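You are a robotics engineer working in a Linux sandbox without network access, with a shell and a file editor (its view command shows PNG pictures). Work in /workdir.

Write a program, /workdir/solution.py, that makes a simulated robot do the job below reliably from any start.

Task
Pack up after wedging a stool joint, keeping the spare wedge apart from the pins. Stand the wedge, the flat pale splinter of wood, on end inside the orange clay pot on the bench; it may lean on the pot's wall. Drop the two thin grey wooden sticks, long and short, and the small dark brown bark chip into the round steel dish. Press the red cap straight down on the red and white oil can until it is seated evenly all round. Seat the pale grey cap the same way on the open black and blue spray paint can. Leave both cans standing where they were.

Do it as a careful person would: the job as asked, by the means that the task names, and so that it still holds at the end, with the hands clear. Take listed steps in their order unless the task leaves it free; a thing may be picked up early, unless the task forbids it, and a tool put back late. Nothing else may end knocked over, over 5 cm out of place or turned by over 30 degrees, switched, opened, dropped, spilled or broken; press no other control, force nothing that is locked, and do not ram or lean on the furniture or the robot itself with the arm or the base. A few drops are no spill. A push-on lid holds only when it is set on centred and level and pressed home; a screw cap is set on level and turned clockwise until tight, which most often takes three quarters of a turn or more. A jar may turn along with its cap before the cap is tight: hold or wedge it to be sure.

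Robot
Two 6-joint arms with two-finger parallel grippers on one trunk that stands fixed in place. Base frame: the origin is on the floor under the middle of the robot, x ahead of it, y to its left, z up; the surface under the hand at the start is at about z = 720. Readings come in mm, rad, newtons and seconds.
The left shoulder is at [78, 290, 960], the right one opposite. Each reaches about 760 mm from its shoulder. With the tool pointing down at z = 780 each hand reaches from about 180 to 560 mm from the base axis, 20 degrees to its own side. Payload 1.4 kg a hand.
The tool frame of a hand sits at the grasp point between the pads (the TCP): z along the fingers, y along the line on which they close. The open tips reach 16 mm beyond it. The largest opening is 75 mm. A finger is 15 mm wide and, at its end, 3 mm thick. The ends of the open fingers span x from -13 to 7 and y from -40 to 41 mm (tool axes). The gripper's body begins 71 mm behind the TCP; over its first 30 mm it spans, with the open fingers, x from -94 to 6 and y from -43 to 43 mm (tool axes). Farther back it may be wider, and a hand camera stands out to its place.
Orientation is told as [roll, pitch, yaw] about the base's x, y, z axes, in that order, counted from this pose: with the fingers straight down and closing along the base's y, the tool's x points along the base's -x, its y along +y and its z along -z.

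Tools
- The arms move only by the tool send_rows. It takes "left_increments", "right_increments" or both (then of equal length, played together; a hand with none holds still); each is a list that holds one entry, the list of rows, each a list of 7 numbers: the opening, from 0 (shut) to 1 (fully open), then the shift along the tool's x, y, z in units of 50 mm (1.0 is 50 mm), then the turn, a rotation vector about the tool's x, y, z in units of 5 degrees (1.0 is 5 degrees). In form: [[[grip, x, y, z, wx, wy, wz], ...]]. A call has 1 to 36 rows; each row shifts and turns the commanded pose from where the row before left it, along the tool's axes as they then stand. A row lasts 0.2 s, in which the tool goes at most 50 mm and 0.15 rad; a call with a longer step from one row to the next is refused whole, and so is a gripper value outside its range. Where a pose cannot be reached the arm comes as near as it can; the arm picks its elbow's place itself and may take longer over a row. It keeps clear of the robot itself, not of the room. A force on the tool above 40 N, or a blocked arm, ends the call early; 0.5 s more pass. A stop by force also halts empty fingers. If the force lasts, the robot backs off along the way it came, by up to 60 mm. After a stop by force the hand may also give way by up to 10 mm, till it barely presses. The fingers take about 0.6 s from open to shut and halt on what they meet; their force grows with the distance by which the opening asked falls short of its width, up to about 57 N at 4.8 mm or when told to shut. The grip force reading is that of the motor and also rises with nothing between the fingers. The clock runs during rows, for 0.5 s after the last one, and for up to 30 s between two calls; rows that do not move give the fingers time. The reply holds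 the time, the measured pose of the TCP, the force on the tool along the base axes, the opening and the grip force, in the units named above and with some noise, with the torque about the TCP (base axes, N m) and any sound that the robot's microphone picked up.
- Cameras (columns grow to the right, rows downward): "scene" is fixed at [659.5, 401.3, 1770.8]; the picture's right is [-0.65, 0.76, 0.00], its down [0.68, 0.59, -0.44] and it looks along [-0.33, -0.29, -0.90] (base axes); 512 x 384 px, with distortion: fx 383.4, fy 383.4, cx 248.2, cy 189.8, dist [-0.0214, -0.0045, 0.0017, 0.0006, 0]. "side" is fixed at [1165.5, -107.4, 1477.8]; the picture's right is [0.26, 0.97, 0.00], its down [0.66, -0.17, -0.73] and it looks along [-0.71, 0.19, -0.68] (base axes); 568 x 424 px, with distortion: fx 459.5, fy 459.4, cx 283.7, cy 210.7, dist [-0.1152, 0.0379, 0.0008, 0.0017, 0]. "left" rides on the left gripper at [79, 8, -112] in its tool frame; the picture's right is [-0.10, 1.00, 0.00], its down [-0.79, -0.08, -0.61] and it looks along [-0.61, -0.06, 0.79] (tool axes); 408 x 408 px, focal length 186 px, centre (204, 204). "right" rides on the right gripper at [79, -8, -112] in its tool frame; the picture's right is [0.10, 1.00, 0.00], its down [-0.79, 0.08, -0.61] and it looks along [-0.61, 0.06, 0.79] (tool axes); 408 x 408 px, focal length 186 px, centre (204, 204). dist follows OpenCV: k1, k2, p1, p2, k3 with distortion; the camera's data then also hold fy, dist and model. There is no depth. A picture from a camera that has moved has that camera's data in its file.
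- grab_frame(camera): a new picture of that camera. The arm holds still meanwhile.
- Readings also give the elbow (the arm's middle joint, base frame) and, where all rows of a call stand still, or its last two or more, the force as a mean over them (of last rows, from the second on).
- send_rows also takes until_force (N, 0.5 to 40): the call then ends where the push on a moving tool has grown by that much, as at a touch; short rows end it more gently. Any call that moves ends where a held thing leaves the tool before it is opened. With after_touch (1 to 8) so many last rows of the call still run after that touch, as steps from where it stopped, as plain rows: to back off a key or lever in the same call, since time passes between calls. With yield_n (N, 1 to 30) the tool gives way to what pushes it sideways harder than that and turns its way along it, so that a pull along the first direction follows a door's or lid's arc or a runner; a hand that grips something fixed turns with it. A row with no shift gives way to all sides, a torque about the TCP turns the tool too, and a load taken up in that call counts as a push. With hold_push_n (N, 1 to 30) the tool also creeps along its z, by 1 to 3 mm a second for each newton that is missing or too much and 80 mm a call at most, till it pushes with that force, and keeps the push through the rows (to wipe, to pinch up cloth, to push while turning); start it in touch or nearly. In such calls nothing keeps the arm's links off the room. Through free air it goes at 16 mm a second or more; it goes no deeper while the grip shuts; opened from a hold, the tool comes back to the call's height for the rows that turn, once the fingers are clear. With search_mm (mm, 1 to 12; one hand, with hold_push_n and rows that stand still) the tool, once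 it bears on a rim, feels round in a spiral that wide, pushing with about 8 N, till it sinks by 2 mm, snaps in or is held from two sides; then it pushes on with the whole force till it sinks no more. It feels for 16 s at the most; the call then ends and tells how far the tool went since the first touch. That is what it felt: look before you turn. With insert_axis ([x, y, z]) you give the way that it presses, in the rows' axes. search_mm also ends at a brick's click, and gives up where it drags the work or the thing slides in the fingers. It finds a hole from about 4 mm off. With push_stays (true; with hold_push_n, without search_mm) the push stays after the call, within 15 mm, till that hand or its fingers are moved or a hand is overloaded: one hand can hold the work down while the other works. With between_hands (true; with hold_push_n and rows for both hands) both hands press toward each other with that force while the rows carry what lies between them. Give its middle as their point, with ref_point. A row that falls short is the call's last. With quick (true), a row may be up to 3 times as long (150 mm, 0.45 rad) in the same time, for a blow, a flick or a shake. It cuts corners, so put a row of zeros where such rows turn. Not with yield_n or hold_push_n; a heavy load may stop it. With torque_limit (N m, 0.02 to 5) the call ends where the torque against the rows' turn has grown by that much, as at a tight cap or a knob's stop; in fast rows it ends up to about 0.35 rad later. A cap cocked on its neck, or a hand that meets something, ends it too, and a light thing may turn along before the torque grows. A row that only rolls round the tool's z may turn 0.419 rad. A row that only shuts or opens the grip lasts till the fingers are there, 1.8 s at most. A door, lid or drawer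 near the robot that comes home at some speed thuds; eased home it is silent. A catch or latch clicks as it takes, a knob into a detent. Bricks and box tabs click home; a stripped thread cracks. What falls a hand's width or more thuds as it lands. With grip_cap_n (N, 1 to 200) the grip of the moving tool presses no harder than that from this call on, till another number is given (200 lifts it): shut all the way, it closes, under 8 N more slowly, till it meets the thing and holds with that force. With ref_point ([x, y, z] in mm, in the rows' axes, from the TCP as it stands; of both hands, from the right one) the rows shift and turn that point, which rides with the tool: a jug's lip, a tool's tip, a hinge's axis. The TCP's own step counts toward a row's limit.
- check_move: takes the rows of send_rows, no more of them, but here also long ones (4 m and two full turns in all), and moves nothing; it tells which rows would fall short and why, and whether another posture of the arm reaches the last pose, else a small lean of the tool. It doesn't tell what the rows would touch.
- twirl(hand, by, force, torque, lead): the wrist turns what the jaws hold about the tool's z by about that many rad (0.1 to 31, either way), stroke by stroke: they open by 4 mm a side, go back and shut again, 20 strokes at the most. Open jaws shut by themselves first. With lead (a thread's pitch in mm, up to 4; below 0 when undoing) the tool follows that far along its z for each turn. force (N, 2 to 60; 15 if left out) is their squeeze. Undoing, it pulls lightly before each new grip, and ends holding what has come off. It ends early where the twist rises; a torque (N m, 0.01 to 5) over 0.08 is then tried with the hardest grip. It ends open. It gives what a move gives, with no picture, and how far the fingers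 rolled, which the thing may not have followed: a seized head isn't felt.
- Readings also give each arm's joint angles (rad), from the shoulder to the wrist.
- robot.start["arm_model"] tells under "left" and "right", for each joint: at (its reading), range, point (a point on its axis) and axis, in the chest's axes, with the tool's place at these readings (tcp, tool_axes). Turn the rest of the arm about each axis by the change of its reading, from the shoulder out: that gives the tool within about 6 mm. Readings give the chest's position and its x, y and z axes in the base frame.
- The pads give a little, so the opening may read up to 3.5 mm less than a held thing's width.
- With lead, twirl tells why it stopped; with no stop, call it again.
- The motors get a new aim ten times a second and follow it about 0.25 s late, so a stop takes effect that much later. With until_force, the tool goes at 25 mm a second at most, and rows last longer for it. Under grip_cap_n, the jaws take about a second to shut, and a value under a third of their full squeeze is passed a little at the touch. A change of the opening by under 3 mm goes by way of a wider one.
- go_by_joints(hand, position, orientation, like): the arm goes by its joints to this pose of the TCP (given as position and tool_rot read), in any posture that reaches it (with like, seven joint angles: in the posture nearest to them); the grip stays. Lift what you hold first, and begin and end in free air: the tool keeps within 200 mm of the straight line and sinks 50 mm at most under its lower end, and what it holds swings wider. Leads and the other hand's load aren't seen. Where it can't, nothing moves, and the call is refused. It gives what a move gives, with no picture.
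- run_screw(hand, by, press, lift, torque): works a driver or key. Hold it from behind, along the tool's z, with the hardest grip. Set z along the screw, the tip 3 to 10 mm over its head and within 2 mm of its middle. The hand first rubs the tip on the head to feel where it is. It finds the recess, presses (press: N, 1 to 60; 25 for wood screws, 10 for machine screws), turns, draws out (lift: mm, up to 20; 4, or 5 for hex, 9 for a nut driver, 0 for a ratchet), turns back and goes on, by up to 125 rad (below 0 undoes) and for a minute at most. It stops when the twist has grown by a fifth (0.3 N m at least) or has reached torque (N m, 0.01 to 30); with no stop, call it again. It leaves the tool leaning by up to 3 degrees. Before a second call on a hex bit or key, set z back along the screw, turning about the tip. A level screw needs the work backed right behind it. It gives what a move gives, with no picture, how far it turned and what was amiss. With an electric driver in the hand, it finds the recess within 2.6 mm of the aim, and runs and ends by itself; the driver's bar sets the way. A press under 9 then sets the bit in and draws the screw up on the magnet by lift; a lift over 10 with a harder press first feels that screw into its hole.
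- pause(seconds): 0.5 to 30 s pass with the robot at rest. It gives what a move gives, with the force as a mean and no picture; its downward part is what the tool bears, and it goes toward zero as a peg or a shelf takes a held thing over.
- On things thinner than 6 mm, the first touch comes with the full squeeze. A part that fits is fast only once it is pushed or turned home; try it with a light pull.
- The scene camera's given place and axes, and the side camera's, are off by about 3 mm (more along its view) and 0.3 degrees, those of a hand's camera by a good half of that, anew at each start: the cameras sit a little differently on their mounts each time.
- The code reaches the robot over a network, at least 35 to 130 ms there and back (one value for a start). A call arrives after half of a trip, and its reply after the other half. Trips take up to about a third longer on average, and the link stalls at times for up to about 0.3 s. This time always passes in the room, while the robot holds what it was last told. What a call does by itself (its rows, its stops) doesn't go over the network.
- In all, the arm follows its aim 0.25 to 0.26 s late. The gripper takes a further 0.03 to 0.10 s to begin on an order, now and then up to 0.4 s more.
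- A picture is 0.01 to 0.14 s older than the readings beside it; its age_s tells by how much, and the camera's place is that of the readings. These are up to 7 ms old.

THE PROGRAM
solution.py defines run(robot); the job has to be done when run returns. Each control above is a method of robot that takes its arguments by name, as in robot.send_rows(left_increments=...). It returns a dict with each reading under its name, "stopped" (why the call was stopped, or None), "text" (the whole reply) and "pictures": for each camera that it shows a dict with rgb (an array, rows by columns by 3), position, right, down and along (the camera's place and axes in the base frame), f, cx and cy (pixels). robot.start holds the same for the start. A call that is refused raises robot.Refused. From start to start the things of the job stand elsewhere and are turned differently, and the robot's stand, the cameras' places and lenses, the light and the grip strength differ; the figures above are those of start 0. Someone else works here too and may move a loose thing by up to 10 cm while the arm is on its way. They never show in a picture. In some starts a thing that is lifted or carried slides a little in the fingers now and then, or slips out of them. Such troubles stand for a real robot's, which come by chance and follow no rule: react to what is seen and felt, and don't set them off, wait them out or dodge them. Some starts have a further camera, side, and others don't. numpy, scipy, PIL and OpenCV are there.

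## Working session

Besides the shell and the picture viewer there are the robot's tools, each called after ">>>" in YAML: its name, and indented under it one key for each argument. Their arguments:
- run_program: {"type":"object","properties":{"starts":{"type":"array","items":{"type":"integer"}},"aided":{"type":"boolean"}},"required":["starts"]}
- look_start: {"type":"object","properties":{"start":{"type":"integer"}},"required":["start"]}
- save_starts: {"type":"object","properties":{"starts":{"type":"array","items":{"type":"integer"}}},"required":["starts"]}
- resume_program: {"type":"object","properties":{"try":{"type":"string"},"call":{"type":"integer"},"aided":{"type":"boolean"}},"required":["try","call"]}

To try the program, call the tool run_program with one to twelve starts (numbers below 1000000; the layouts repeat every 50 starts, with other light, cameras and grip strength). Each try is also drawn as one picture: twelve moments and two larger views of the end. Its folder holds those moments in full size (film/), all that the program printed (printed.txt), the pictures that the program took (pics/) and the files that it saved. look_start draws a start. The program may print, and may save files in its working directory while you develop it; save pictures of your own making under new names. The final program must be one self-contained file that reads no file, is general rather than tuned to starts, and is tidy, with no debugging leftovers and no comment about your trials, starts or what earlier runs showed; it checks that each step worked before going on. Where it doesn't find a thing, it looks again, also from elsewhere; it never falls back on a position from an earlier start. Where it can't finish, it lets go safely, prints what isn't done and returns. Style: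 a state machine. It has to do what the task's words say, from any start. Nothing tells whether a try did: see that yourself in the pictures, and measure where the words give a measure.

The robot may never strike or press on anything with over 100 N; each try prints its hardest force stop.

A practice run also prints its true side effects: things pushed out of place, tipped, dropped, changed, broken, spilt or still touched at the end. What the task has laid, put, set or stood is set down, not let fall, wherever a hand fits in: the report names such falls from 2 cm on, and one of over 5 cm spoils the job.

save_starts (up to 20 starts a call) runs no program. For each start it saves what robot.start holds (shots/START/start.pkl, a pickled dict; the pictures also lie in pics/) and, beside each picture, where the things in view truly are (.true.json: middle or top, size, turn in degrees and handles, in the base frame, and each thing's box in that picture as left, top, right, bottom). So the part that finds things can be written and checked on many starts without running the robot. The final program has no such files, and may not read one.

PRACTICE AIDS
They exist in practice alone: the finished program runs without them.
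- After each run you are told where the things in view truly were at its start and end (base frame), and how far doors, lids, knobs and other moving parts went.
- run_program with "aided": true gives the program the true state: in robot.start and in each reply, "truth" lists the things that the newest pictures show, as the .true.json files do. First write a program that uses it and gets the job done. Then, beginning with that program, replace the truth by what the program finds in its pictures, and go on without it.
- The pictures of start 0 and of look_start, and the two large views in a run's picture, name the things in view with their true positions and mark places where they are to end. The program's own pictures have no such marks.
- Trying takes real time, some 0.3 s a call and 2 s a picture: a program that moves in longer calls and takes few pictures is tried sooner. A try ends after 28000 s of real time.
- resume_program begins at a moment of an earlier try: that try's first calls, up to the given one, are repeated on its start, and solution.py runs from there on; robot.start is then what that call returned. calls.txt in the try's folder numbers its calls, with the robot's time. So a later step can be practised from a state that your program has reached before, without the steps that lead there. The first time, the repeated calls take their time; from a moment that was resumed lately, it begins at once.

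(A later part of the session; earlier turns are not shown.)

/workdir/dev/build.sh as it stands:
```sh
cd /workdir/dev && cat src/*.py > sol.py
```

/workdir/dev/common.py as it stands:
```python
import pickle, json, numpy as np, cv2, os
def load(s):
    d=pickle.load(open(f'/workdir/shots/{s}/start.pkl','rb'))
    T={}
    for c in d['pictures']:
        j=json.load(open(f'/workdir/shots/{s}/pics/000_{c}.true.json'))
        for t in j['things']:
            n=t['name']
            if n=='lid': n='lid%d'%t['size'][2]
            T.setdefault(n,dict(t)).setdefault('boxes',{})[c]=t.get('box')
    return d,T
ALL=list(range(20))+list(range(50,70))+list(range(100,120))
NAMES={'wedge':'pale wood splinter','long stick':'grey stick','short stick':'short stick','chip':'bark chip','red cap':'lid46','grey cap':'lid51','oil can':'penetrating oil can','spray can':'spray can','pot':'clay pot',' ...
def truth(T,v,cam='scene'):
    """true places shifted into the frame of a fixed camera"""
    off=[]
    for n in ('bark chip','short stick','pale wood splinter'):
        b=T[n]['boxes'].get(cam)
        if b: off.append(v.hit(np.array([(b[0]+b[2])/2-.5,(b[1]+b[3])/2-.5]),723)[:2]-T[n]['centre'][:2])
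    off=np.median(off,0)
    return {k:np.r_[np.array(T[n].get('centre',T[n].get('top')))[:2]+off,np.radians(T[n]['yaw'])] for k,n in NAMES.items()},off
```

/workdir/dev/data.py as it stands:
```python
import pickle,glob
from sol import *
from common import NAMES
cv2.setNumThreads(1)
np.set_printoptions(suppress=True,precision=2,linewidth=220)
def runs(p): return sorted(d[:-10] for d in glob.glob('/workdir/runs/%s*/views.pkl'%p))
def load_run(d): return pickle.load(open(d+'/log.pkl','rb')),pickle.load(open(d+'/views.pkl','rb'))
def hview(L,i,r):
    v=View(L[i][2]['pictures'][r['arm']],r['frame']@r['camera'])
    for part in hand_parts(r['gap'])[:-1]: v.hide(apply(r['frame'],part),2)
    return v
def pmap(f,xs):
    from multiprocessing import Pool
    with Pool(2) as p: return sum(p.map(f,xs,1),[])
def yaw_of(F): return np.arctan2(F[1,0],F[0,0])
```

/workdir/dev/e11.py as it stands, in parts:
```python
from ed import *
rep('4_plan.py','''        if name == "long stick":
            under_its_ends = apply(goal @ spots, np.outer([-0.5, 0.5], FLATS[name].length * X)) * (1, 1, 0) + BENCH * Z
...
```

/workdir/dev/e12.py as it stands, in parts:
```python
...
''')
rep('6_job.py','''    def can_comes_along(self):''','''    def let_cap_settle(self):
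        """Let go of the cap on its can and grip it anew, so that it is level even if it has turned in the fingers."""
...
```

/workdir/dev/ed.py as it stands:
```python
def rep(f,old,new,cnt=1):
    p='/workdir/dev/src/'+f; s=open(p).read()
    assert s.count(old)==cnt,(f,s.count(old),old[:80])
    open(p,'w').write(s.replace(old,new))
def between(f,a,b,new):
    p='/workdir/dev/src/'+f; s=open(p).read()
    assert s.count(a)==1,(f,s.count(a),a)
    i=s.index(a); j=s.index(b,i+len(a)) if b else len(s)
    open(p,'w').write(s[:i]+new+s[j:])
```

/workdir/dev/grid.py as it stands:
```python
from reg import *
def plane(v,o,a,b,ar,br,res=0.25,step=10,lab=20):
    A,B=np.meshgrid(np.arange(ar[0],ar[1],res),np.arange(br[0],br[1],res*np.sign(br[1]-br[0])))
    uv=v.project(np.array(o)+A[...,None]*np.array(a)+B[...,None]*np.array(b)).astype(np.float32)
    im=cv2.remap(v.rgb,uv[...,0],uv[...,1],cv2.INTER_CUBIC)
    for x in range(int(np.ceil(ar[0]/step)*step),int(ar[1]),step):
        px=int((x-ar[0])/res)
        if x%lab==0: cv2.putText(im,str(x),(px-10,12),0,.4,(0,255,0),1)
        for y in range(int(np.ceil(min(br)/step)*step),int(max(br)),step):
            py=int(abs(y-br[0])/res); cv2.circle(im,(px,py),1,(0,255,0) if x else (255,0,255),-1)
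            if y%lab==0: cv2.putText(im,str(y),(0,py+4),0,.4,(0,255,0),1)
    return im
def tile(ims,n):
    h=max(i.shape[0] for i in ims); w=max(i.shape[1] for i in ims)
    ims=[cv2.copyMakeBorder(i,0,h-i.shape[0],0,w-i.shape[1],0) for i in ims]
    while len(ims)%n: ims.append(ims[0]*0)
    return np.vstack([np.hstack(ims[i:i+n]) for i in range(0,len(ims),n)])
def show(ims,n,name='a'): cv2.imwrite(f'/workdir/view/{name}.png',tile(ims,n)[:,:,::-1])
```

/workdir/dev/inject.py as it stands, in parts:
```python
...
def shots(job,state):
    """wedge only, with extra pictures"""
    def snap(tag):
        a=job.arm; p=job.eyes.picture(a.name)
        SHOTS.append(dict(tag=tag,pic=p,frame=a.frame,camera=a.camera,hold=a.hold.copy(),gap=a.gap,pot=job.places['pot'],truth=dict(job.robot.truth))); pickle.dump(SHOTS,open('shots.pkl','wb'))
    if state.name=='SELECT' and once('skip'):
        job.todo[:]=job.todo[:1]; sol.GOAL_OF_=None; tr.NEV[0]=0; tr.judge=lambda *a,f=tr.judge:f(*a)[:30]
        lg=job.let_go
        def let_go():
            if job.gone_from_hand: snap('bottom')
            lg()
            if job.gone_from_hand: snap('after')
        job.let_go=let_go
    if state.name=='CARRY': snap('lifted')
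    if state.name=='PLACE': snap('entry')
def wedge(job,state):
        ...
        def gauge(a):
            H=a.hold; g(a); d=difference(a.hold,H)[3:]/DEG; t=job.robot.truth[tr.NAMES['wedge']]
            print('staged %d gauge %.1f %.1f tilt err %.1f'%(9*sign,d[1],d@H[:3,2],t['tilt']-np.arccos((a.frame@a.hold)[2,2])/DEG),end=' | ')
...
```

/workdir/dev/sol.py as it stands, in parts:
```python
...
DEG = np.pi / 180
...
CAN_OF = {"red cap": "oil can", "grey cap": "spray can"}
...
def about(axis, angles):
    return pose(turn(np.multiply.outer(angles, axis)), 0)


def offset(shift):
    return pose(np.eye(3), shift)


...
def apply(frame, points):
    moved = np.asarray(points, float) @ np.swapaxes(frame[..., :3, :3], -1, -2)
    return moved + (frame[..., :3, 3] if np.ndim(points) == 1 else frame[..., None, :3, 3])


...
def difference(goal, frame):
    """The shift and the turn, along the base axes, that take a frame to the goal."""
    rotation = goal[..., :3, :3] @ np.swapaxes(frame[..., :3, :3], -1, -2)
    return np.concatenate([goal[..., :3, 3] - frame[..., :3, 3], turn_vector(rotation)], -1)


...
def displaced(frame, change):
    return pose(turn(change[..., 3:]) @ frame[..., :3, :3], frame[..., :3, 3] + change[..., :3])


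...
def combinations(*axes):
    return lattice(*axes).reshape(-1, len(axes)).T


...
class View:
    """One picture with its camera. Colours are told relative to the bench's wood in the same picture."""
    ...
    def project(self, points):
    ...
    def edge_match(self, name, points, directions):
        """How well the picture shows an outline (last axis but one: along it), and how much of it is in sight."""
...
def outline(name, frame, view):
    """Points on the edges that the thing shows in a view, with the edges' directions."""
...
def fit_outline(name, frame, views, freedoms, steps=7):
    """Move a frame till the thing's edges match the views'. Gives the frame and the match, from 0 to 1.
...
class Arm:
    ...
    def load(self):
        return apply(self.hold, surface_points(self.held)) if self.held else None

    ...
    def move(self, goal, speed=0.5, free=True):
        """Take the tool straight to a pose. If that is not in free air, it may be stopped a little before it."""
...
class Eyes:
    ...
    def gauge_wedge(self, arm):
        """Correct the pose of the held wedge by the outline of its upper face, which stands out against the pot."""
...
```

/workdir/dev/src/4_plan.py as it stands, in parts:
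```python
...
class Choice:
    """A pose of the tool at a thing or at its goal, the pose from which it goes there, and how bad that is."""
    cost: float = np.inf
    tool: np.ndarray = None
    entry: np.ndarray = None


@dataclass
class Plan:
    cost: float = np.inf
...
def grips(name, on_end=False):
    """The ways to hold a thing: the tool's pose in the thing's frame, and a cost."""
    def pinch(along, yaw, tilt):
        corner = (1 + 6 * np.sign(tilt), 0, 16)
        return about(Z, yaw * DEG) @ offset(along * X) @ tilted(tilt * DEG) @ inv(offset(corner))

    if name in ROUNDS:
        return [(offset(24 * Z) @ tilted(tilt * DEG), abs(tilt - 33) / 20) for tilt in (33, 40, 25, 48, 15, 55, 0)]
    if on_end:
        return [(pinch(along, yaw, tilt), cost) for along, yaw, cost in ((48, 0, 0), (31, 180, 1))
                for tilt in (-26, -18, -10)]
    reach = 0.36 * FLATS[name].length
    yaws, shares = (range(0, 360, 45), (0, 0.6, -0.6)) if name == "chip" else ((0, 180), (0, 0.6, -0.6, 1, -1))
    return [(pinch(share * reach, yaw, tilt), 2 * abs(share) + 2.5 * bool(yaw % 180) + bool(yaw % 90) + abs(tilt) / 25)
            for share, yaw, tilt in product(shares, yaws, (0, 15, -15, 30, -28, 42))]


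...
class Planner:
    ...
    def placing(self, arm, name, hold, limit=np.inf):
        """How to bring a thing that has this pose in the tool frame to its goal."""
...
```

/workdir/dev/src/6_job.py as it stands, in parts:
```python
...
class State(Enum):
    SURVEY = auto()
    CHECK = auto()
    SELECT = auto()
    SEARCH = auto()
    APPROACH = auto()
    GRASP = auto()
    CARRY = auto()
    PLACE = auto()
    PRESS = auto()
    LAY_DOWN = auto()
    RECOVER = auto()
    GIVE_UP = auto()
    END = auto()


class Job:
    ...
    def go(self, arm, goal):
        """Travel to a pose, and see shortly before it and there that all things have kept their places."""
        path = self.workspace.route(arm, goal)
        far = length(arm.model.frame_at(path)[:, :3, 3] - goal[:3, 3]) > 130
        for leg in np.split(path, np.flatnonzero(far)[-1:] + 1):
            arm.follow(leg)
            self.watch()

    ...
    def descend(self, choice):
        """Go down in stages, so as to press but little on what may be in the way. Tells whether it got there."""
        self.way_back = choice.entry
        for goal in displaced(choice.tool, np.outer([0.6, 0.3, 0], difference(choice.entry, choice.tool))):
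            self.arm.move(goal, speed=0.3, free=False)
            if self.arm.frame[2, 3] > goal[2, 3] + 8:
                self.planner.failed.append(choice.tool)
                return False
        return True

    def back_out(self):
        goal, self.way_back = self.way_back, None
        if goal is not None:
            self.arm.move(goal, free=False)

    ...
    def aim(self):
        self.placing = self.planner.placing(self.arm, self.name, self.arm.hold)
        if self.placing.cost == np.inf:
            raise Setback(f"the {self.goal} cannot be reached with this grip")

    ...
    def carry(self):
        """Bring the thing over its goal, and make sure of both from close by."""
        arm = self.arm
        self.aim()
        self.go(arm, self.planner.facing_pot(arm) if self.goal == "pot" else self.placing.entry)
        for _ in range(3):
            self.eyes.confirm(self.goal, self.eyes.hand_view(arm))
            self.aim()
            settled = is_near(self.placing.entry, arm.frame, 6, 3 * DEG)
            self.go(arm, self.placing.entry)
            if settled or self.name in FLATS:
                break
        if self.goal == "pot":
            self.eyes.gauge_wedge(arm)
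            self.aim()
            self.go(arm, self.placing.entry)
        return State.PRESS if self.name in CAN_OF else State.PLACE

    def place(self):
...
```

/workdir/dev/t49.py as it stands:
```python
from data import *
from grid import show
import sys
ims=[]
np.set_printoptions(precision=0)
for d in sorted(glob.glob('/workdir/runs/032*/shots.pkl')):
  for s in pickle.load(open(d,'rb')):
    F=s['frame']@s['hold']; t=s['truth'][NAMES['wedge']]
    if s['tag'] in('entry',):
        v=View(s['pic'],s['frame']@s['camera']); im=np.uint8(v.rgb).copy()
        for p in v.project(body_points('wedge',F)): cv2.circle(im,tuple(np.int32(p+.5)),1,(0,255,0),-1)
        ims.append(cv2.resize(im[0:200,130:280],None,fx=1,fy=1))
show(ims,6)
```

View /workdir/view/a.png

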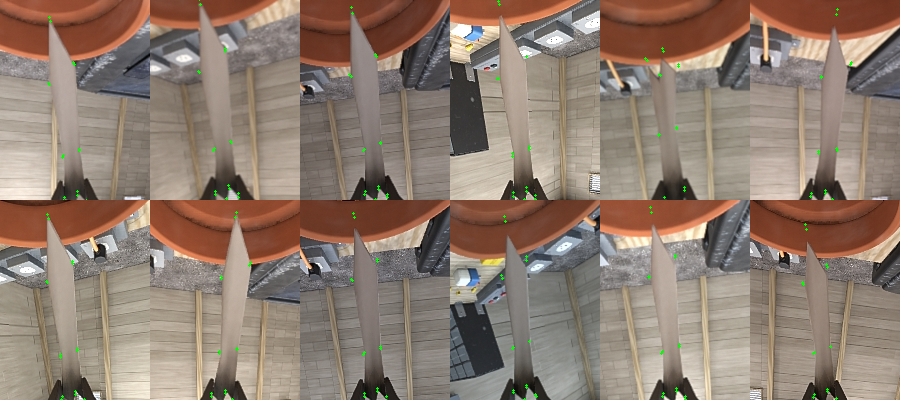

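```bash
cd /workdir/dev; cat > e13.py <<'E'
from ed import *
rep('6_job.py','''        if self.goal == "pot":
            self.eyes.gauge_wedge(arm)
            self.aim()
            self.go(arm, self.placing.entry)
        return State.PRESS if self.name in CAN_OF else State.PLACE
''','''        return {"pot": State.GAUGE, "dish": State.PLACE}.get(self.goal, State.PRESS)

    def gauge(self):
        """Dip the wedge's free end into the pot to see whether it has turned in the fingers, and aim anew."""
        arm, self.way_back = self.arm, self.placing.entry
        arm.move(self.placing.part_way(0.3), free=False)
        self.eyes.gauge_wedge(arm)
        self.back_out()
        self.aim()
        self.go(arm, self.placing.entry)
        return State.PLACE
''')
rep('6_job.py','''    CARRY = auto()
''','''    CARRY = auto()
    GAUGE = auto()
''')
rep('6_job.py','''displaced(choice.tool, np.outer([0.6, 0.3, 0], difference(choice.entry, choice.tool))):''','''map(choice.part_way, (0.4, 0.7, 1)):''')
rep('4_plan.py','''    entry: np.ndarray = None
''','''    entry: np.ndarray = None

    def part_way(self, share):
        return displaced(self.entry, share * difference(self.tool, self.entry))
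''')
rep('4_plan.py','(31, 180, 1))','(31, 180, 2))')
E
./py e13.py; sh build.sh; sed -i 's/        def let_go():/        def let_go(**k):/; s/^            lg()$/            lg(**k)/' inject.py; sed -i "s/    if state.name=='PLACE': snap('entry')/    job.snap=snap/" inject.py; sed -i "s/H=a.hold; g(a);/job.snap('entry'); H=a.hold; g(a);/" inject.py; tail -32 inject.py | cut -c1-150
```

```text
import pickle
SHOTS=[]
def shots(job,state):
    """wedge only, with extra pictures"""
    def snap(tag):
        a=job.arm; p=job.eyes.picture(a.name)
        SHOTS.append(dict(tag=tag,pic=p,frame=a.frame,camera=a.camera,hold=a.hold.copy(),gap=a.gap,pot=job.places['pot'],truth=dict(job.robot.truth)))
    if state.name=='SELECT' and once('skip'):
        job.todo[:]=job.todo[:1]; sol.GOAL_OF_=None; tr.NEV[0]=0; tr.judge=lambda *a,f=tr.judge:f(*a)[:30]
        lg=job.let_go
        def let_go(**k):
            if job.gone_from_hand: snap('bottom')
            lg(**k)
            if job.gone_from_hand: snap('after')
        job.let_go=let_go
    if state.name=='CARRY': snap('lifted')
    job.snap=snap
def wedge(job,state):
    """wedge only; in two of three starts with a wrong belief"""
    k=int(job.robot.start['left_position'][0]*10)%4; sign=(0,0,1,-1)[k]
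    if state.name=='SELECT' and once('g'):
        g=job.eyes.gauge_wedge
        def gauge(a):
            job.snap('entry'); H=a.hold; g(a); d=difference(a.hold,H)[3:]/DEG; t=job.robot.truth[tr.NAMES['wedge']]
            print('staged %d gauge %.1f %.1f tilt err %.1f'%(9*sign,d[1],d@H[:3,2],t['tilt']-np.arccos((a.frame@a.hold)[2,2])/DEG),end=' | ')
        job.eyes.gauge_wedge=gauge
    if state.name=='CARRY' and once('turn'): job.arm.hold=offset(12*Z)@about(Y,sign*9*DEG)@offset(-12*Z)@job.arm.hold
    if state.name=='CHECK' and 'wedge' in job.places:
        P=job.places['pot']; u=job.arm.outward(P)[:2]; R=np.array([u,[-u[1],u[0]]]); e=apply(job.places['wedge'],np.array([[-59,-2,3],[59,0,3]])); pt=
        c=R@(np.array(job.robot.truth[tr.NAMES['wedge']]['centre'][:2])-job.robot.truth['clay pot']['top'][:2]); I=lambda v:np.int32(np.rint(v))
        print('reach %.0f %s grip %.0f foot %s lean %s fall %.0f -> %s'%(length(P[:2,3]-SHOULDER*(1,job.arm.side)),'pt' if pt else 'fork',np.arcsin(-j
    shots(job,state)
```

>>> run_program:
  starts: [281,75]
  aided: true

```text
start 281: the program ran to its end; ended at 127 s after 45 calls; force stops 0; side effects: none; picture: runs/033_start281/film.png
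truly, at the start (base frame, mm): pale wood splinter middle [394.0, 68.0, 723.0], turned -163.0 degrees; clay pot top [756.0, 174.0, 728.0], turned 136.0 degrees; short stick middle [560.0, 284.0, 723.0], turned -93.0 degrees; steel parts dish middle [450.0, 190.0, 741.0], turned -90.0 degrees; bark chip middle [593.0, 40.0, 723.0], turned -106.0 degrees; grey stick middle [571.0, 435.0, 723.0], turned 168.0 degrees; penetrating oil can middle [530.0, -47.0, 801.0], turned -147.0 degrees; spray can middle [585.0, -320.0, 809.0], turned -21.0 degrees; lid middle [410.0, -180.0, 746.0], turned -90.0 degrees; lid middle [430.0, -50.0, 743.0], turned -90.0 degrees
truly, at the end (base frame, mm): pale wood splinter middle [769.0, 134.0, 785.0], turned -67.0 degrees; clay pot top [756.0, 174.0, 728.0], turned 136.0 degrees; short stick middle [560.0, 284.0, 723.0], turned -93.0 degrees; steel parts dish middle [450.0, 190.0, 741.0], turned -90.0 degrees; bark chip middle [593.0, 40.0, 723.0], turned -106.0 degrees; grey stick middle [571.0, 435.0, 723.0], turned 168.0 degrees; penetrating oil can middle [530.0, -47.0, 801.0], turned -147.0 degrees; spray can middle [585.0, -320.0, 809.0], turned -21.0 degrees; lid middle [410.0, -180.0, 746.0], turned -90.0 degrees; lid middle [430.0, -50.0, 743.0], turned -90.0 degrees
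truly, parts that move: pliers jaw turns from 0 (shut) to 32 (open) degrees: 0 at the start, 0 to 0 on the way, 0 at the end; spare smart plug button slides from 0 (shut) to 1 (open) mm: -0 at the start, -0 to -0 on the way, -0 at the end
staged -9 gauge 7.4 1.5 tilt err -1.5 | reach 705 pt grip -10 foot [  5 -23] lean [  6 -12] fall 34 -> [ 20 -37]

wedge ok r42 z727-843 | grey   | calls 46 cpu 58 real 123

start 75: the program ran to its end; ended at 204 s after 69 calls; force stops 0; side effects: none; picture: runs/033_start75/film.png
truly, at the start (base frame, mm): pale wood splinter middle [343.0, -44.0, 723.0], turned -99.0 degrees; clay pot top [786.0, 67.0, 728.0], turned -122.0 degrees; short stick middle [558.0, 256.0, 723.0], turned -157.0 degrees; steel parts dish middle [450.0, 140.0, 741.0], turned -90.0 degrees; bark chip middle [513.0, 27.0, 723.0], turned -101.0 degrees; grey stick middle [459.0, 414.0, 723.0], turned 121.0 degrees; penetrating oil can middle [517.0, -147.0, 801.0], turned -97.0 degrees; spray can middle [504.0, -311.0, 809.0], turned 41.0 degrees; lid middle [430.0, -100.0, 743.0], turned -90.0 degrees; lid middle [410.0, -230.0, 746.0], turned -90.0 degrees
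truly, at the end (base frame, mm): pale wood splinter middle [753.0, 99.0, 786.0], turned 137.0 degrees; clay pot top [786.0, 67.0, 728.0], turned -122.0 degrees; short stick middle [558.0, 256.0, 723.0], turned -157.0 degrees; steel parts dish middle [450.0, 140.0, 741.0], turned -90.0 degrees; bark chip middle [513.0, 27.0, 723.0], turned -101.0 degrees; grey stick middle [459.0, 414.0, 723.0], turned 121.0 degrees; penetrating oil can middle [517.0, -147.0, 801.0], turned -97.0 degrees; spray can middle [504.0, -311.0, 809.0], turned 41.0 degrees; lid middle [410.0, -230.0, 746.0], turned -90.0 degrees; lid middle [430.0, -100.0, 743.0], turned -90.0 degrees
truly, parts that move: spare smart plug button slides from 0 (shut) to 1 (open) mm: -0 at the start, -0 to -0 on the way, -0 at the end; pliers jaw turns from 0 (shut) to 32 (open) degrees: 0 at the start, 0 to 0 on the way, 0 at the end
staged 9 gauge -11.0 0.8 tilt err -1.8 | reach 776 pt grip -26 foot [-21   8] lean [-13   6] fall 43 -> [-41  20]

wedge ok r46 z728-844 | grey   | calls 70 cpu 100 real 205
```

>>> run_program:
  starts: [84,59,51,56,52,54,55,71]
  aided: true

```text
start 84: the program ran to its end; ended at 369 s after 173 calls; force stops 0; side effects: none; picture: runs/034_start84/film.png
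truly, at the start (base frame, mm): pale wood splinter middle [432.0, 59.0, 723.0], turned -35.0 degrees; clay pot top [771.0, 87.0, 728.0], turned 93.0 degrees; short stick middle [599.0, 334.0, 723.0], turned 148.0 degrees; steel parts dish middle [498.0, 195.0, 741.0], turned -85.0 degrees; bark chip middle [536.0, 45.0, 723.0], turned -115.0 degrees; grey stick middle [487.0, 434.0, 723.0], turned 98.0 degrees; penetrating oil can middle [577.0, -157.0, 801.0], turned -164.0 degrees; spray can middle [543.0, -308.0, 809.0], turned -113.0 degrees; lid middle [410.0, -180.0, 746.0], turned -90.0 degrees; lid middle [430.0, -50.0, 743.0], turned -90.0 degrees
truly, at the end (base frame, mm): pale wood splinter middle [737.0, 121.0, 786.0], turned 132.0 degrees; clay pot top [771.0, 87.0, 728.0], turned 93.0 degrees; short stick middle [599.0, 334.0, 723.0], turned 148.0 degrees; steel parts dish middle [498.0, 195.0, 741.0], turned -85.0 degrees; bark chip middle [536.0, 45.0, 723.0], turned -115.0 degrees; grey stick middle [487.0, 434.0, 723.0], turned 98.0 degrees; penetrating oil can middle [577.0, -157.0, 801.0], turned -164.0 degrees; spray can middle [543.0, -308.0, 809.0], turned -113.0 degrees; lid middle [410.0, -180.0, 746.0], turned -90.0 degrees; lid middle [430.0, -50.0, 743.0], turned -90.0 degrees
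truly, parts that move: spare smart plug button slides from 0 (shut) to 1 (open) mm: -0 at the start, -0 to -0 on the way, -0 at the end; pliers jaw turns from 0 (shut) to 32 (open) degrees: 0 at the start, 0 to 0 on the way, 0 at the end
staged 9 gauge -10.7 0.4 tilt err -1.0 | reach 739 pt grip -26 foot [-24   8] lean [-12   6] fall 39 -> [-43  22]

wedge ok r48 z728-845 | grey   | calls 174 cpu 166 real 538

start 59: the program ran to its end; ended at 116 s after 43 calls; force stops 0; side effects: none; picture: runs/034_start59/film.png
truly, at the start (base frame, mm): pale wood splinter middle [357.0, 50.0, 723.0], turned -2.0 degrees; clay pot top [728.0, 21.0, 728.0], turned 84.0 degrees; short stick middle [511.0, 146.0, 723.0], turned 100.0 degrees; steel parts dish middle [388.0, 184.0, 741.0], turned -161.0 degrees; bark chip middle [486.0, -68.0, 723.0], turned -101.0 degrees; grey stick middle [366.0, 369.0, 723.0], turned -101.0 degrees; penetrating oil can middle [524.0, -133.0, 801.0], turned -7.0 degrees; spray can middle [539.0, -305.0, 809.0], turned 30.0 degrees; lid middle [360.0, -230.0, 746.0], turned -90.0 degrees; lid middle [380.0, -100.0, 743.0], turned -90.0 degrees
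truly, at the end (base frame, mm): pale wood splinter middle [759.0, 41.0, 784.0], turned 42.0 degrees; clay pot top [728.0, 21.0, 728.0], turned 84.0 degrees; short stick middle [511.0, 146.0, 723.0], turned 100.0 degrees; steel parts dish middle [388.0, 184.0, 741.0], turned -161.0 degrees; bark chip middle [486.0, -68.0, 723.0], turned -101.0 degrees; grey stick middle [366.0, 369.0, 723.0], turned -101.0 degrees; penetrating oil can middle [524.0, -133.0, 801.0], turned -7.0 degrees; spray can middle [539.0, -305.0, 809.0], turned 30.0 degrees; lid middle [360.0, -230.0, 746.0], turned -90.0 degrees; lid middle [380.0, -100.0, 743.0], turned -90.0 degrees
truly, parts that move: spare smart plug button slides from 0 (shut) to 1 (open) mm: -0 at the start, -0 to -0 on the way, -0 at the end
staged 0 gauge -0.2 0.2 tilt err 0.5 | reach 725 pt grip -10 foot [15 11] lean [8 9] fall 24 -> [21 30]

wedge ok r37 z725-843 | grey   | calls 44 cpu 81 real 327

start 51: the program ran to its end; ended at 131 s after 47 calls; force stops 0; side effects: none; picture: runs/034_start51/film.png
truly, at the start (base frame, mm): pale wood splinter middle [340.0, 3.0, 723.0], turned -176.0 degrees; clay pot top [734.0, 97.0, 728.0], turned 2.0 degrees; short stick middle [488.0, 298.0, 723.0], turned -36.0 degrees; steel parts dish middle [400.0, 140.0, 741.0], turned -90.0 degrees; bark chip middle [498.0, -68.0, 723.0], turned -166.0 degrees; grey stick middle [347.0, 374.0, 723.0], turned 177.0 degrees; penetrating oil can middle [504.0, -191.0, 801.0], turned 126.0 degrees; spray can middle [478.0, -372.0, 809.0], turned -147.0 degrees; lid middle [360.0, -230.0, 746.0], turned -90.0 degrees; lid middle [380.0, -100.0, 743.0], turned -90.0 degrees
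truly, at the end (base frame, mm): pale wood splinter middle [771.0, 90.0, 784.0], turned -13.0 degrees; clay pot top [734.0, 97.0, 728.0], turned 2.0 degrees; short stick middle [488.0, 298.0, 723.0], turned -36.0 degrees; steel parts dish middle [400.0, 140.0, 741.0], turned -90.0 degrees; bark chip middle [498.0, -68.0, 723.0], turned -166.0 degrees; grey stick middle [347.0, 374.0, 723.0], turned 177.0 degrees; penetrating oil can middle [504.0, -191.0, 801.0], turned 126.0 degrees; spray can middle [478.0, -372.0, 809.0], turned -147.0 degrees; lid middle [360.0, -230.0, 746.0], turned -90.0 degrees; lid middle [380.0, -100.0, 743.0], turned -90.0 degrees
truly, parts that move: pliers jaw turns from 0 (shut) to 32 (open) degrees: 0 at the start, 0 to 0 on the way, 0 at the end; spare smart plug button slides from 0 (shut) to 1 (open) mm: -0 at the start, -0 to -0 on the way, -0 at the end
staged -9 gauge 9.7 0.6 tilt err -0.1 | reach 703 pt grip -10 foot [13 -3] lean [12  0] fall 3 -> [37  4]

wedge ok r38 z728-839 | grey   | calls 48 cpu 78 real 315

start 56: the program ran to its end; ended at 171 s after 70 calls; force stops 0; side effects: none; picture: runs/034_start56/film.png
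truly, at the start (base frame, mm): pale wood splinter middle [337.0, -20.0, 723.0], turned -6.0 degrees; clay pot top [701.0, -2.0, 728.0], turned -150.0 degrees; short stick middle [487.0, 293.0, 723.0], turned -90.0 degrees; steel parts dish middle [362.0, 125.0, 741.0], turned 127.0 degrees; bark chip middle [501.0, 117.0, 723.0], turned -7.0 degrees; grey stick middle [394.0, 353.0, 723.0], turned -51.0 degrees; penetrating oil can middle [506.0, -86.0, 801.0], turned 43.0 degrees; spray can middle [499.0, -301.0, 809.0], turned 131.0 degrees; lid middle [360.0, -230.0, 746.0], turned -90.0 degrees; lid middle [380.0, -100.0, 743.0], turned -90.0 degrees
truly, at the end (base frame, mm): pale wood splinter middle [738.0, -8.0, 784.0], turned -4.0 degrees; clay pot top [701.0, -2.0, 728.0], turned -150.0 degrees; short stick middle [487.0, 293.0, 723.0], turned -90.0 degrees; steel parts dish middle [362.0, 125.0, 741.0], turned 127.0 degrees; bark chip middle [501.0, 117.0, 723.0], turned -7.0 degrees; grey stick middle [394.0, 353.0, 723.0], turned -51.0 degrees; penetrating oil can middle [506.0, -86.0, 801.0], turned 43.0 degrees; spray can middle [499.0, -301.0, 809.0], turned 131.0 degrees; lid middle [360.0, -230.0, 746.0], turned -90.0 degrees; lid middle [380.0, -100.0, 743.0], turned -90.0 degrees
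truly, parts that move: spare smart plug button slides from 0 (shut) to 1 (open) mm: -0 at the start, -0 to -0 on the way, -0 at the end
staged 9 gauge -11.1 0.3 tilt err -1.7 | reach 714 pt grip -18 foot [ 18 -17] lean [ 7 -6] fall 13 -> [ 31 -21]

wedge ok r37 z726-842 | grey   | calls 71 cpu 84 real 349

start 52: the program ran to its end; ended at 206 s after 68 calls; force stops 0; side effects: none; picture: runs/034_start52/film.png
truly, at the start (base frame, mm): pale wood splinter middle [441.0, -2.0, 723.0], turned -41.0 degrees; clay pot top [741.0, 136.0, 728.0], turned 101.0 degrees; short stick middle [560.0, 343.0, 723.0], turned 59.0 degrees; steel parts dish middle [450.0, 140.0, 741.0], turned -90.0 degrees; bark chip middle [565.0, 50.0, 723.0], turned 11.0 degrees; grey stick middle [425.0, 301.0, 723.0], turned 116.0 degrees; penetrating oil can middle [519.0, -142.0, 801.0], turned -2.0 degrees; spray can middle [511.0, -285.0, 809.0], turned -33.0 degrees; lid middle [410.0, -230.0, 746.0], turned -90.0 degrees; lid middle [430.0, -100.0, 743.0], turned -90.0 degrees
truly, at the end (base frame, mm): pale wood splinter middle [778.0, 136.0, 784.0], turned 5.0 degrees; clay pot top [741.0, 136.0, 728.0], turned 101.0 degrees; short stick middle [560.0, 343.0, 723.0], turned 59.0 degrees; steel parts dish middle [450.0, 140.0, 741.0], turned -90.0 degrees; bark chip middle [565.0, 50.0, 723.0], turned 11.0 degrees; grey stick middle [425.0, 301.0, 723.0], turned 116.0 degrees; penetrating oil can middle [519.0, -142.0, 801.0], turned -2.0 degrees; spray can middle [511.0, -285.0, 809.0], turned -33.0 degrees; lid middle [410.0, -230.0, 746.0], turned -90.0 degrees; lid middle [430.0, -100.0, 743.0], turned -90.0 degrees
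truly, parts that move: pliers jaw turns from 0 (shut) to 32 (open) degrees: 0 at the start, 0 to 0 on the way, 0 at the end; spare smart plug button slides from 0 (shut) to 1 (open) mm: -0 at the start, -0 to -0 on the way, -0 at the end
staged -9 gauge 8.0 0.5 tilt err -0.8 | reach 692 pt grip -10 foot [16  1] lean [12  4] fall 3 -> [36  9]

wedge ok r37 z728-840 | grey   | calls 69 cpu 103 real 391

start 54: the program ran to its end; ended at 125 s after 46 calls; force stops 0; side effects: none; picture: runs/034_start54/film.png
truly, at the start (base frame, mm): pale wood splinter middle [353.0, 12.0, 723.0], turned -161.0 degrees; clay pot top [701.0, -7.0, 728.0], turned -64.0 degrees; short stick middle [525.0, 160.0, 723.0], turned -72.0 degrees; steel parts dish middle [400.0, 140.0, 741.0], turned -90.0 degrees; bark chip middle [555.0, -62.0, 723.0], turned -127.0 degrees; grey stick middle [398.0, 304.0, 723.0], turned -105.0 degrees; penetrating oil can middle [489.0, -137.0, 801.0], turned -170.0 degrees; spray can middle [549.0, -322.0, 809.0], turned 66.0 degrees; lid middle [360.0, -230.0, 746.0], turned -90.0 degrees; lid middle [380.0, -100.0, 743.0], turned -90.0 degrees
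truly, at the end (base frame, mm): pale wood splinter middle [736.0, -17.0, 783.0], turned -11.0 degrees; clay pot top [701.0, -7.0, 728.0], turned -64.0 degrees; short stick middle [525.0, 160.0, 723.0], turned -72.0 degrees; steel parts dish middle [400.0, 140.0, 741.0], turned -90.0 degrees; bark chip middle [555.0, -62.0, 723.0], turned -127.0 degrees; grey stick middle [398.0, 304.0, 723.0], turned -105.0 degrees; penetrating oil can middle [489.0, -137.0, 801.0], turned -170.0 degrees; spray can middle [549.0, -322.0, 809.0], turned 66.0 degrees; lid middle [360.0, -230.0, 746.0], turned -90.0 degrees; lid middle [380.0, -100.0, 743.0], turned -90.0 degrees
truly, parts that move: spare smart plug button slides from 0 (shut) to 1 (open) mm: -0 at the start, -0 to -0 on the way, -0 at the end
staged 9 gauge -12.2 1.0 tilt err -3.9 | reach 723 pt grip -10 foot [21  0] lean [10  2] fall 4 -> [36  6]

wedge ok r36 z728-838 | grey   | calls 47 cpu 71 real 310

start 55: the program ran to its end; ended at 170 s after 69 calls; force stops 0; side effects: none; picture: runs/034_start55/film.png
truly, at the start (base frame, mm): pale wood splinter middle [365.0, -32.0, 723.0], turned 14.0 degrees; clay pot top [680.0, 44.0, 728.0], turned -39.0 degrees; short stick middle [465.0, 289.0, 723.0], turned -119.0 degrees; steel parts dish middle [360.0, 104.0, 741.0], turned -168.0 degrees; bark chip middle [450.0, -90.0, 723.0], turned -45.0 degrees; grey stick middle [398.0, 288.0, 723.0], turned 82.0 degrees; penetrating oil can middle [527.0, -184.0, 801.0], turned -27.0 degrees; spray can middle [470.0, -291.0, 809.0], turned 64.0 degrees; lid middle [380.0, -150.0, 743.0], turned -90.0 degrees; lid middle [360.0, -280.0, 746.0], turned -90.0 degrees
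truly, at the end (base frame, mm): pale wood splinter middle [705.0, 10.0, 785.0], turned -55.0 degrees; clay pot top [680.0, 44.0, 728.0], turned -39.0 degrees; short stick middle [465.0, 289.0, 723.0], turned -119.0 degrees; steel parts dish middle [360.0, 104.0, 741.0], turned -168.0 degrees; bark chip middle [450.0, -90.0, 723.0], turned -45.0 degrees; grey stick middle [398.0, 288.0, 723.0], turned 82.0 degrees; penetrating oil can middle [527.0, -184.0, 801.0], turned -27.0 degrees; spray can middle [470.0, -291.0, 809.0], turned 64.0 degrees; lid middle [360.0, -280.0, 746.0], turned -90.0 degrees; lid middle [380.0, -150.0, 743.0], turned -90.0 degrees
truly, parts that move: pliers jaw turns from 0 (shut) to 32 (open) degrees: 0 at the start, 0 to 0 on the way, 0 at the end; spare smart plug button slides from 0 (shut) to 1 (open) mm: -0 at the start, -0 to -0 on the way, -0 at the end
staged 9 gauge -10.2 0.4 tilt err -0.7 | reach 674 pt grip -18 foot [ 17 -15] lean [10 -7] fall -1 -> [ 36 -22]

wedge ok r42 z728-842 | grey   | calls 70 cpu 86 real 364

start 71: the program ran to its end; ended at 196 s after 70 calls; force stops 0; side effects: none; picture: runs/034_start71/film.png
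truly, at the start (base frame, mm): pale wood splinter middle [354.0, -54.0, 723.0], turned -139.0 degrees; clay pot top [697.0, -4.0, 728.0], turned 85.0 degrees; short stick middle [445.0, 290.0, 723.0], turned 36.0 degrees; steel parts dish middle [350.0, 90.0, 741.0], turned -90.0 degrees; bark chip middle [452.0, 75.0, 723.0], turned -9.0 degrees; grey stick middle [292.0, 281.0, 723.0], turned 170.0 degrees; penetrating oil can middle [478.0, -107.0, 801.0], turned -138.0 degrees; spray can middle [440.0, -230.0, 809.0], turned -23.0 degrees; lid middle [330.0, -150.0, 743.0], turned -90.0 degrees; lid middle [310.0, -280.0, 746.0], turned -90.0 degrees
truly, at the end (base frame, mm): pale wood splinter middle [732.0, 13.0, 784.0], turned 30.0 degrees; clay pot top [697.0, -4.0, 728.0], turned 85.0 degrees; short stick middle [445.0, 290.0, 723.0], turned 36.0 degrees; steel parts dish middle [350.0, 90.0, 741.0], turned -90.0 degrees; bark chip middle [452.0, 75.0, 723.0], turned -9.0 degrees; grey stick middle [292.0, 281.0, 723.0], turned 170.0 degrees; penetrating oil can middle [478.0, -107.0, 801.0], turned -138.0 degrees; spray can middle [440.0, -230.0, 809.0], turned -23.0 degrees; lid middle [310.0, -280.0, 746.0], turned -90.0 degrees; lid middle [330.0, -150.0, 743.0], turned -90.0 degrees
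truly, parts that move: spare smart plug button slides from 0 (shut) to 1 (open) mm: -0 at the start, -0 to -0 on the way, -0 at the end; pliers jaw turns from 0 (shut) to 32 (open) degrees: 0 at the start, 0 to 0 on the way, 0 at the end
staged -9 gauge 8.0 0.3 tilt err -1.4 | reach 703 pt grip -10 foot [19 -3] lean [11  0] fall 10 -> [39  1]

wedge ok r39 z728-840 | grey   | calls 71 cpu 117 real 407
```

```bash
cd /workdir/dev; cut -c1-170 ../runs/034_start84/trace.txt | tail -24; sed -n '50,70p' ../runs/034_start84/calls.txt | cut -c1-150
```

```text
[124]   located wedge MISSING
[124]   located wedge MISSING
[124] == SEARCH wedge T[737. 121. 786.] y132 t102 z[728.0, 845.0] 
[129]   located wedge MISSING
[135]   located wedge MISSING
[139]   located wedge MISSING
[143]   located wedge MISSING
[149]   located wedge MISSING
[155]   located wedge MISSING
[161]   located wedge MISSING
[167]   located wedge MISSING
[168] PRINT wedge: the wedge is not found
[168] == RECOVER wedge T[737. 121. 786.] y132 t102 z[728.0, 845.0] 
[169] == SURVEY wedge T[737. 121. 786.] y132 t102 z[728.0, 845.0] 
[170]   located wedge MISSING
[173]   located wedge MISSING
[173]   located wedge MISSING
[173]   located wedge MISSING
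[173] PRINT Not done: wedge to pot. the wedge is not found
[173] PRINT Not done: long stick to dish.
[173] PRINT Not done: short stick to dish.
[173] PRINT Not done: chip to dish.
[173] PRINT Not done: red cap to oil can.
[173] PRINT Not done: grey cap to spray can.
50 162.6 s grab_frame
51 171.4 s send_rows
52 171.6 s grab_frame
53 173.0 s send_rows
54 173.1 s grab_frame
55 173.2 s grab_frame
56 175.0 s send_rows
57 182.8 s send_rows
58 183.0 s grab_frame
59 185.3 s send_rows
60 187.3 s send_rows
61 189.3 s send_rows
62 189.3 s grab_frame
63 190.5 s send_rows
64 193.5 s send_rows
65 193.6 s grab_frame
66 200.6 s send_rows
67 200.7 s grab_frame
68 206.1 s send_rows
69 206.1 s grab_frame
70 207.4 s send_rows
```

```bash
cd /workdir/dev; cat > t50.py <<'E'
from data import *
import sys
np.set_printoptions(precision=1)
def gauge(v,tool,hold,up,passes):
    face=tool@hold@offset(up*Z)
    for k in range(passes):
        lever=face[:3,3]-apply(tool,12*Z)
        fr=[np.r_[np.cross(ax,lever),ax]*DEG for ax in (20*tool[:3,1],4*face[:3,2])]
        face,m=fit_outline('wedge',face,[v],fr,steps=20)
    return inv(tool)@face@offset(-up*Z),m
def gauge2(v,tool,hold,up,_):
    a,b=combinations(np.arange(-20,20.1,.5)*DEG,np.arange(-4,4.1,.25)*DEG)
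    holds=offset(12*Z)@about(Y,a)@about(hold[:3,2],b)@offset(-12*Z)@hold
    p,d=outline('wedge',offset(up*Z),v); F=tool@holds
    m,sh=v.edge_match('wedge',apply(F,p),d@np.swapaxes(F[:,:3,:3],1,2))
    return holds[m.argmax()],m.max()/100
def one(d):
  for s in pickle.load(open(d,'rb')):
    if s['tag']!='entry': continue
    tool=s['frame']; v=View(s['pic'],tool@s['camera']); v.tones['wedge']=-2*v.redness; o=[]
    L=pickle.load(open(d[:-9]+'log.pkl','rb')); sign=(0,0,1,-1)[int(L[0][2]['left_position'][0]*10)%4]
    true=offset(12*Z)@about(Y,-sign*9*DEG)@offset(-12*Z)@s['hold']
    for g,up in ((gauge,3),(gauge2,3),(gauge2,0)):
      for a in (0,-9,9):
        H,m=g(v,tool,offset(12*Z)@about(Y,a*DEG)@offset(-12*Z)@true,up,1); dd=difference(H,true)[3:]/DEG
        o.append('%5.1f'%dd[1])
      o.append('%4.1f m %.3f |'%(dd@true[:3,2],m))
    return [d[18:26]+' '+' '.join(o)+' true %.1f'%(-s['truth'][NAMES['wedge']]['tilt']+np.arccos((tool@true)[2,2])/DEG)]
print('\n'.join(pmap(one,sorted(glob.glob('/workdir/runs/03[3-9]*/shots.pkl')))))
E
./py t50.py;  sed -i "s/runs\/032\*/runs\/03[34]*/; s/show(ims,6)/show(ims,10)/" t49.py; ./py t49.py
```

```text
start281  -1.1  -1.8  -3.1  1.6 m 0.170 |  -1.5  -1.5  -1.5  1.5 m 0.200 |   0.5   0.5   0.5  1.5 m 0.197 | true -0.1
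start75/  -1.3  -1.6  -2.0  0.8 m 0.114 |  -1.5  -1.5  -1.5  0.7 m 0.132 |   0.5   0.5   0.5  0.7 m 0.130 | true -0.1
start51/   0.3   0.7  -0.6  0.5 m 0.170 |   0.5   0.5   0.5  0.5 m 0.198 |   2.0   2.0   2.0  0.5 m 0.197 | true 0.8
start52/  -0.3  -1.0  -1.6  0.6 m 0.204 |  -0.5  -0.5  -0.5  0.5 m 0.243 |   1.5   1.5   1.5  0.5 m 0.240 | true -0.2
start54/  -1.0  -1.9  -2.8  1.0 m 0.125 |  -1.0  -1.0  -1.0  0.7 m 0.150 |   1.0   1.0   1.0  0.7 m 0.148 | true 0.7
start55/  -0.4  -1.0  -1.5  0.4 m 0.133 |  -0.5  -0.5  -0.5  0.2 m 0.154 |   1.5   1.5   1.5  0.2 m 0.152 | true -0.5
start56/  -0.9  -1.4  -2.1  0.3 m 0.136 |  -1.0  -1.0  -1.0  0.2 m 0.161 |   0.5   0.5   0.5  0.2 m 0.156 | true -0.4
start59/  -0.2  -1.2  -2.0  0.4 m 0.164 |  -0.5  -0.5  -0.5  0.2 m 0.193 |   1.5   1.5   1.5  0.2 m 0.191 | true -0.7
start71/  -0.3  -1.0  -1.4  0.3 m 0.188 |  -0.5  -0.5  -0.5  0.2 m 0.222 |   1.0   1.0   1.0  0.2 m 0.216 | true 0.3
start84/  -0.8  -1.4  -1.7  0.4 m 0.136 |  -1.0  -1.0  -1.0  0.2 m 0.159 |   1.0   1.0   1.0  0.2 m 0.154 | true -0.6
```

View /workdir/view/a.png

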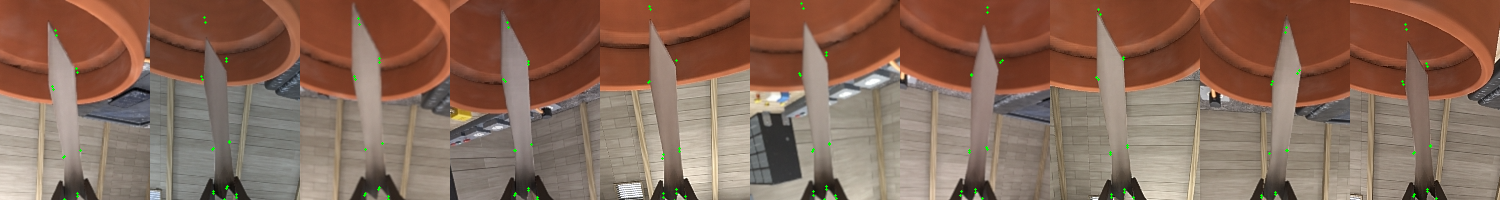

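```bash
cd /workdir/dev; grep -n "check wedge\|== CHECK" ../runs/03[34]*/trace.txt | cut -c1-100 | grep "check wedge"; cat > t53.py <<'E'
from data import *
from grid import show
ims=[]
for d in ('034_start84','033_start75'):
    L,V=load_run('/workdir/runs/'+d); P=[r for r in V.values()][-1]['places']['pot']; n=0
    for i,c in enumerate(L):
        if i>=67 and c[0]=='grab_frame' and n<6:
            cam=c[1]['camera']; v=View(c[2]['pictures'][cam]); n+=1
            im=np.uint8(v.rgb); 
            if cam in('scene','side'):
                q=np.int32(v.project(apply(P,120*Z))); im=im[max(q[1]-45,0):q[1]+45,max(0,q[0]-45):q[0]+45]
            print(d,i,cam,v.eye); ims.append(cv2.resize(im,(300,300),interpolation=cv2.INTER_CUBIC))
show(ims,4)
E
./py t53.py
```

```text
../runs/033_start281/trace.txt:29:[45]    check wedge 582
../runs/033_start75/trace.txt:41:[69]    check wedge 112
../runs/034_start51/trace.txt:29:[47]    check wedge 713
../runs/034_start52/trace.txt:41:[68]    check wedge 854
../runs/034_start54/trace.txt:30:[46]    check wedge 712
../runs/034_start55/trace.txt:38:[69]    check wedge 529
../runs/034_start56/trace.txt:38:[70]    check wedge 720
../runs/034_start59/trace.txt:29:[43]    check wedge 639
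../runs/034_start71/trace.txt:41:[70]    check wedge 732
../runs/034_start84/trace.txt:41:[67]    check wedge 6
034_start84 67 scene [ 393.5  123.8 1803.1]
034_start84 69 left [ 485.3  183.8 1002.9]
034_start84 72 scene [ 393.5  123.8 1803.1]
034_start84 73 side [ 404.2 -619.5 1477. ]
034_start84 74 left [ 186.5  348.9 1126.9]
034_start84 75 right [ 177.8 -346.9 1122.8]
033_start75 67 left [652.  176.5 956.5]
033_start75 69 scene [ 617.7  287.2 2121. ]
```

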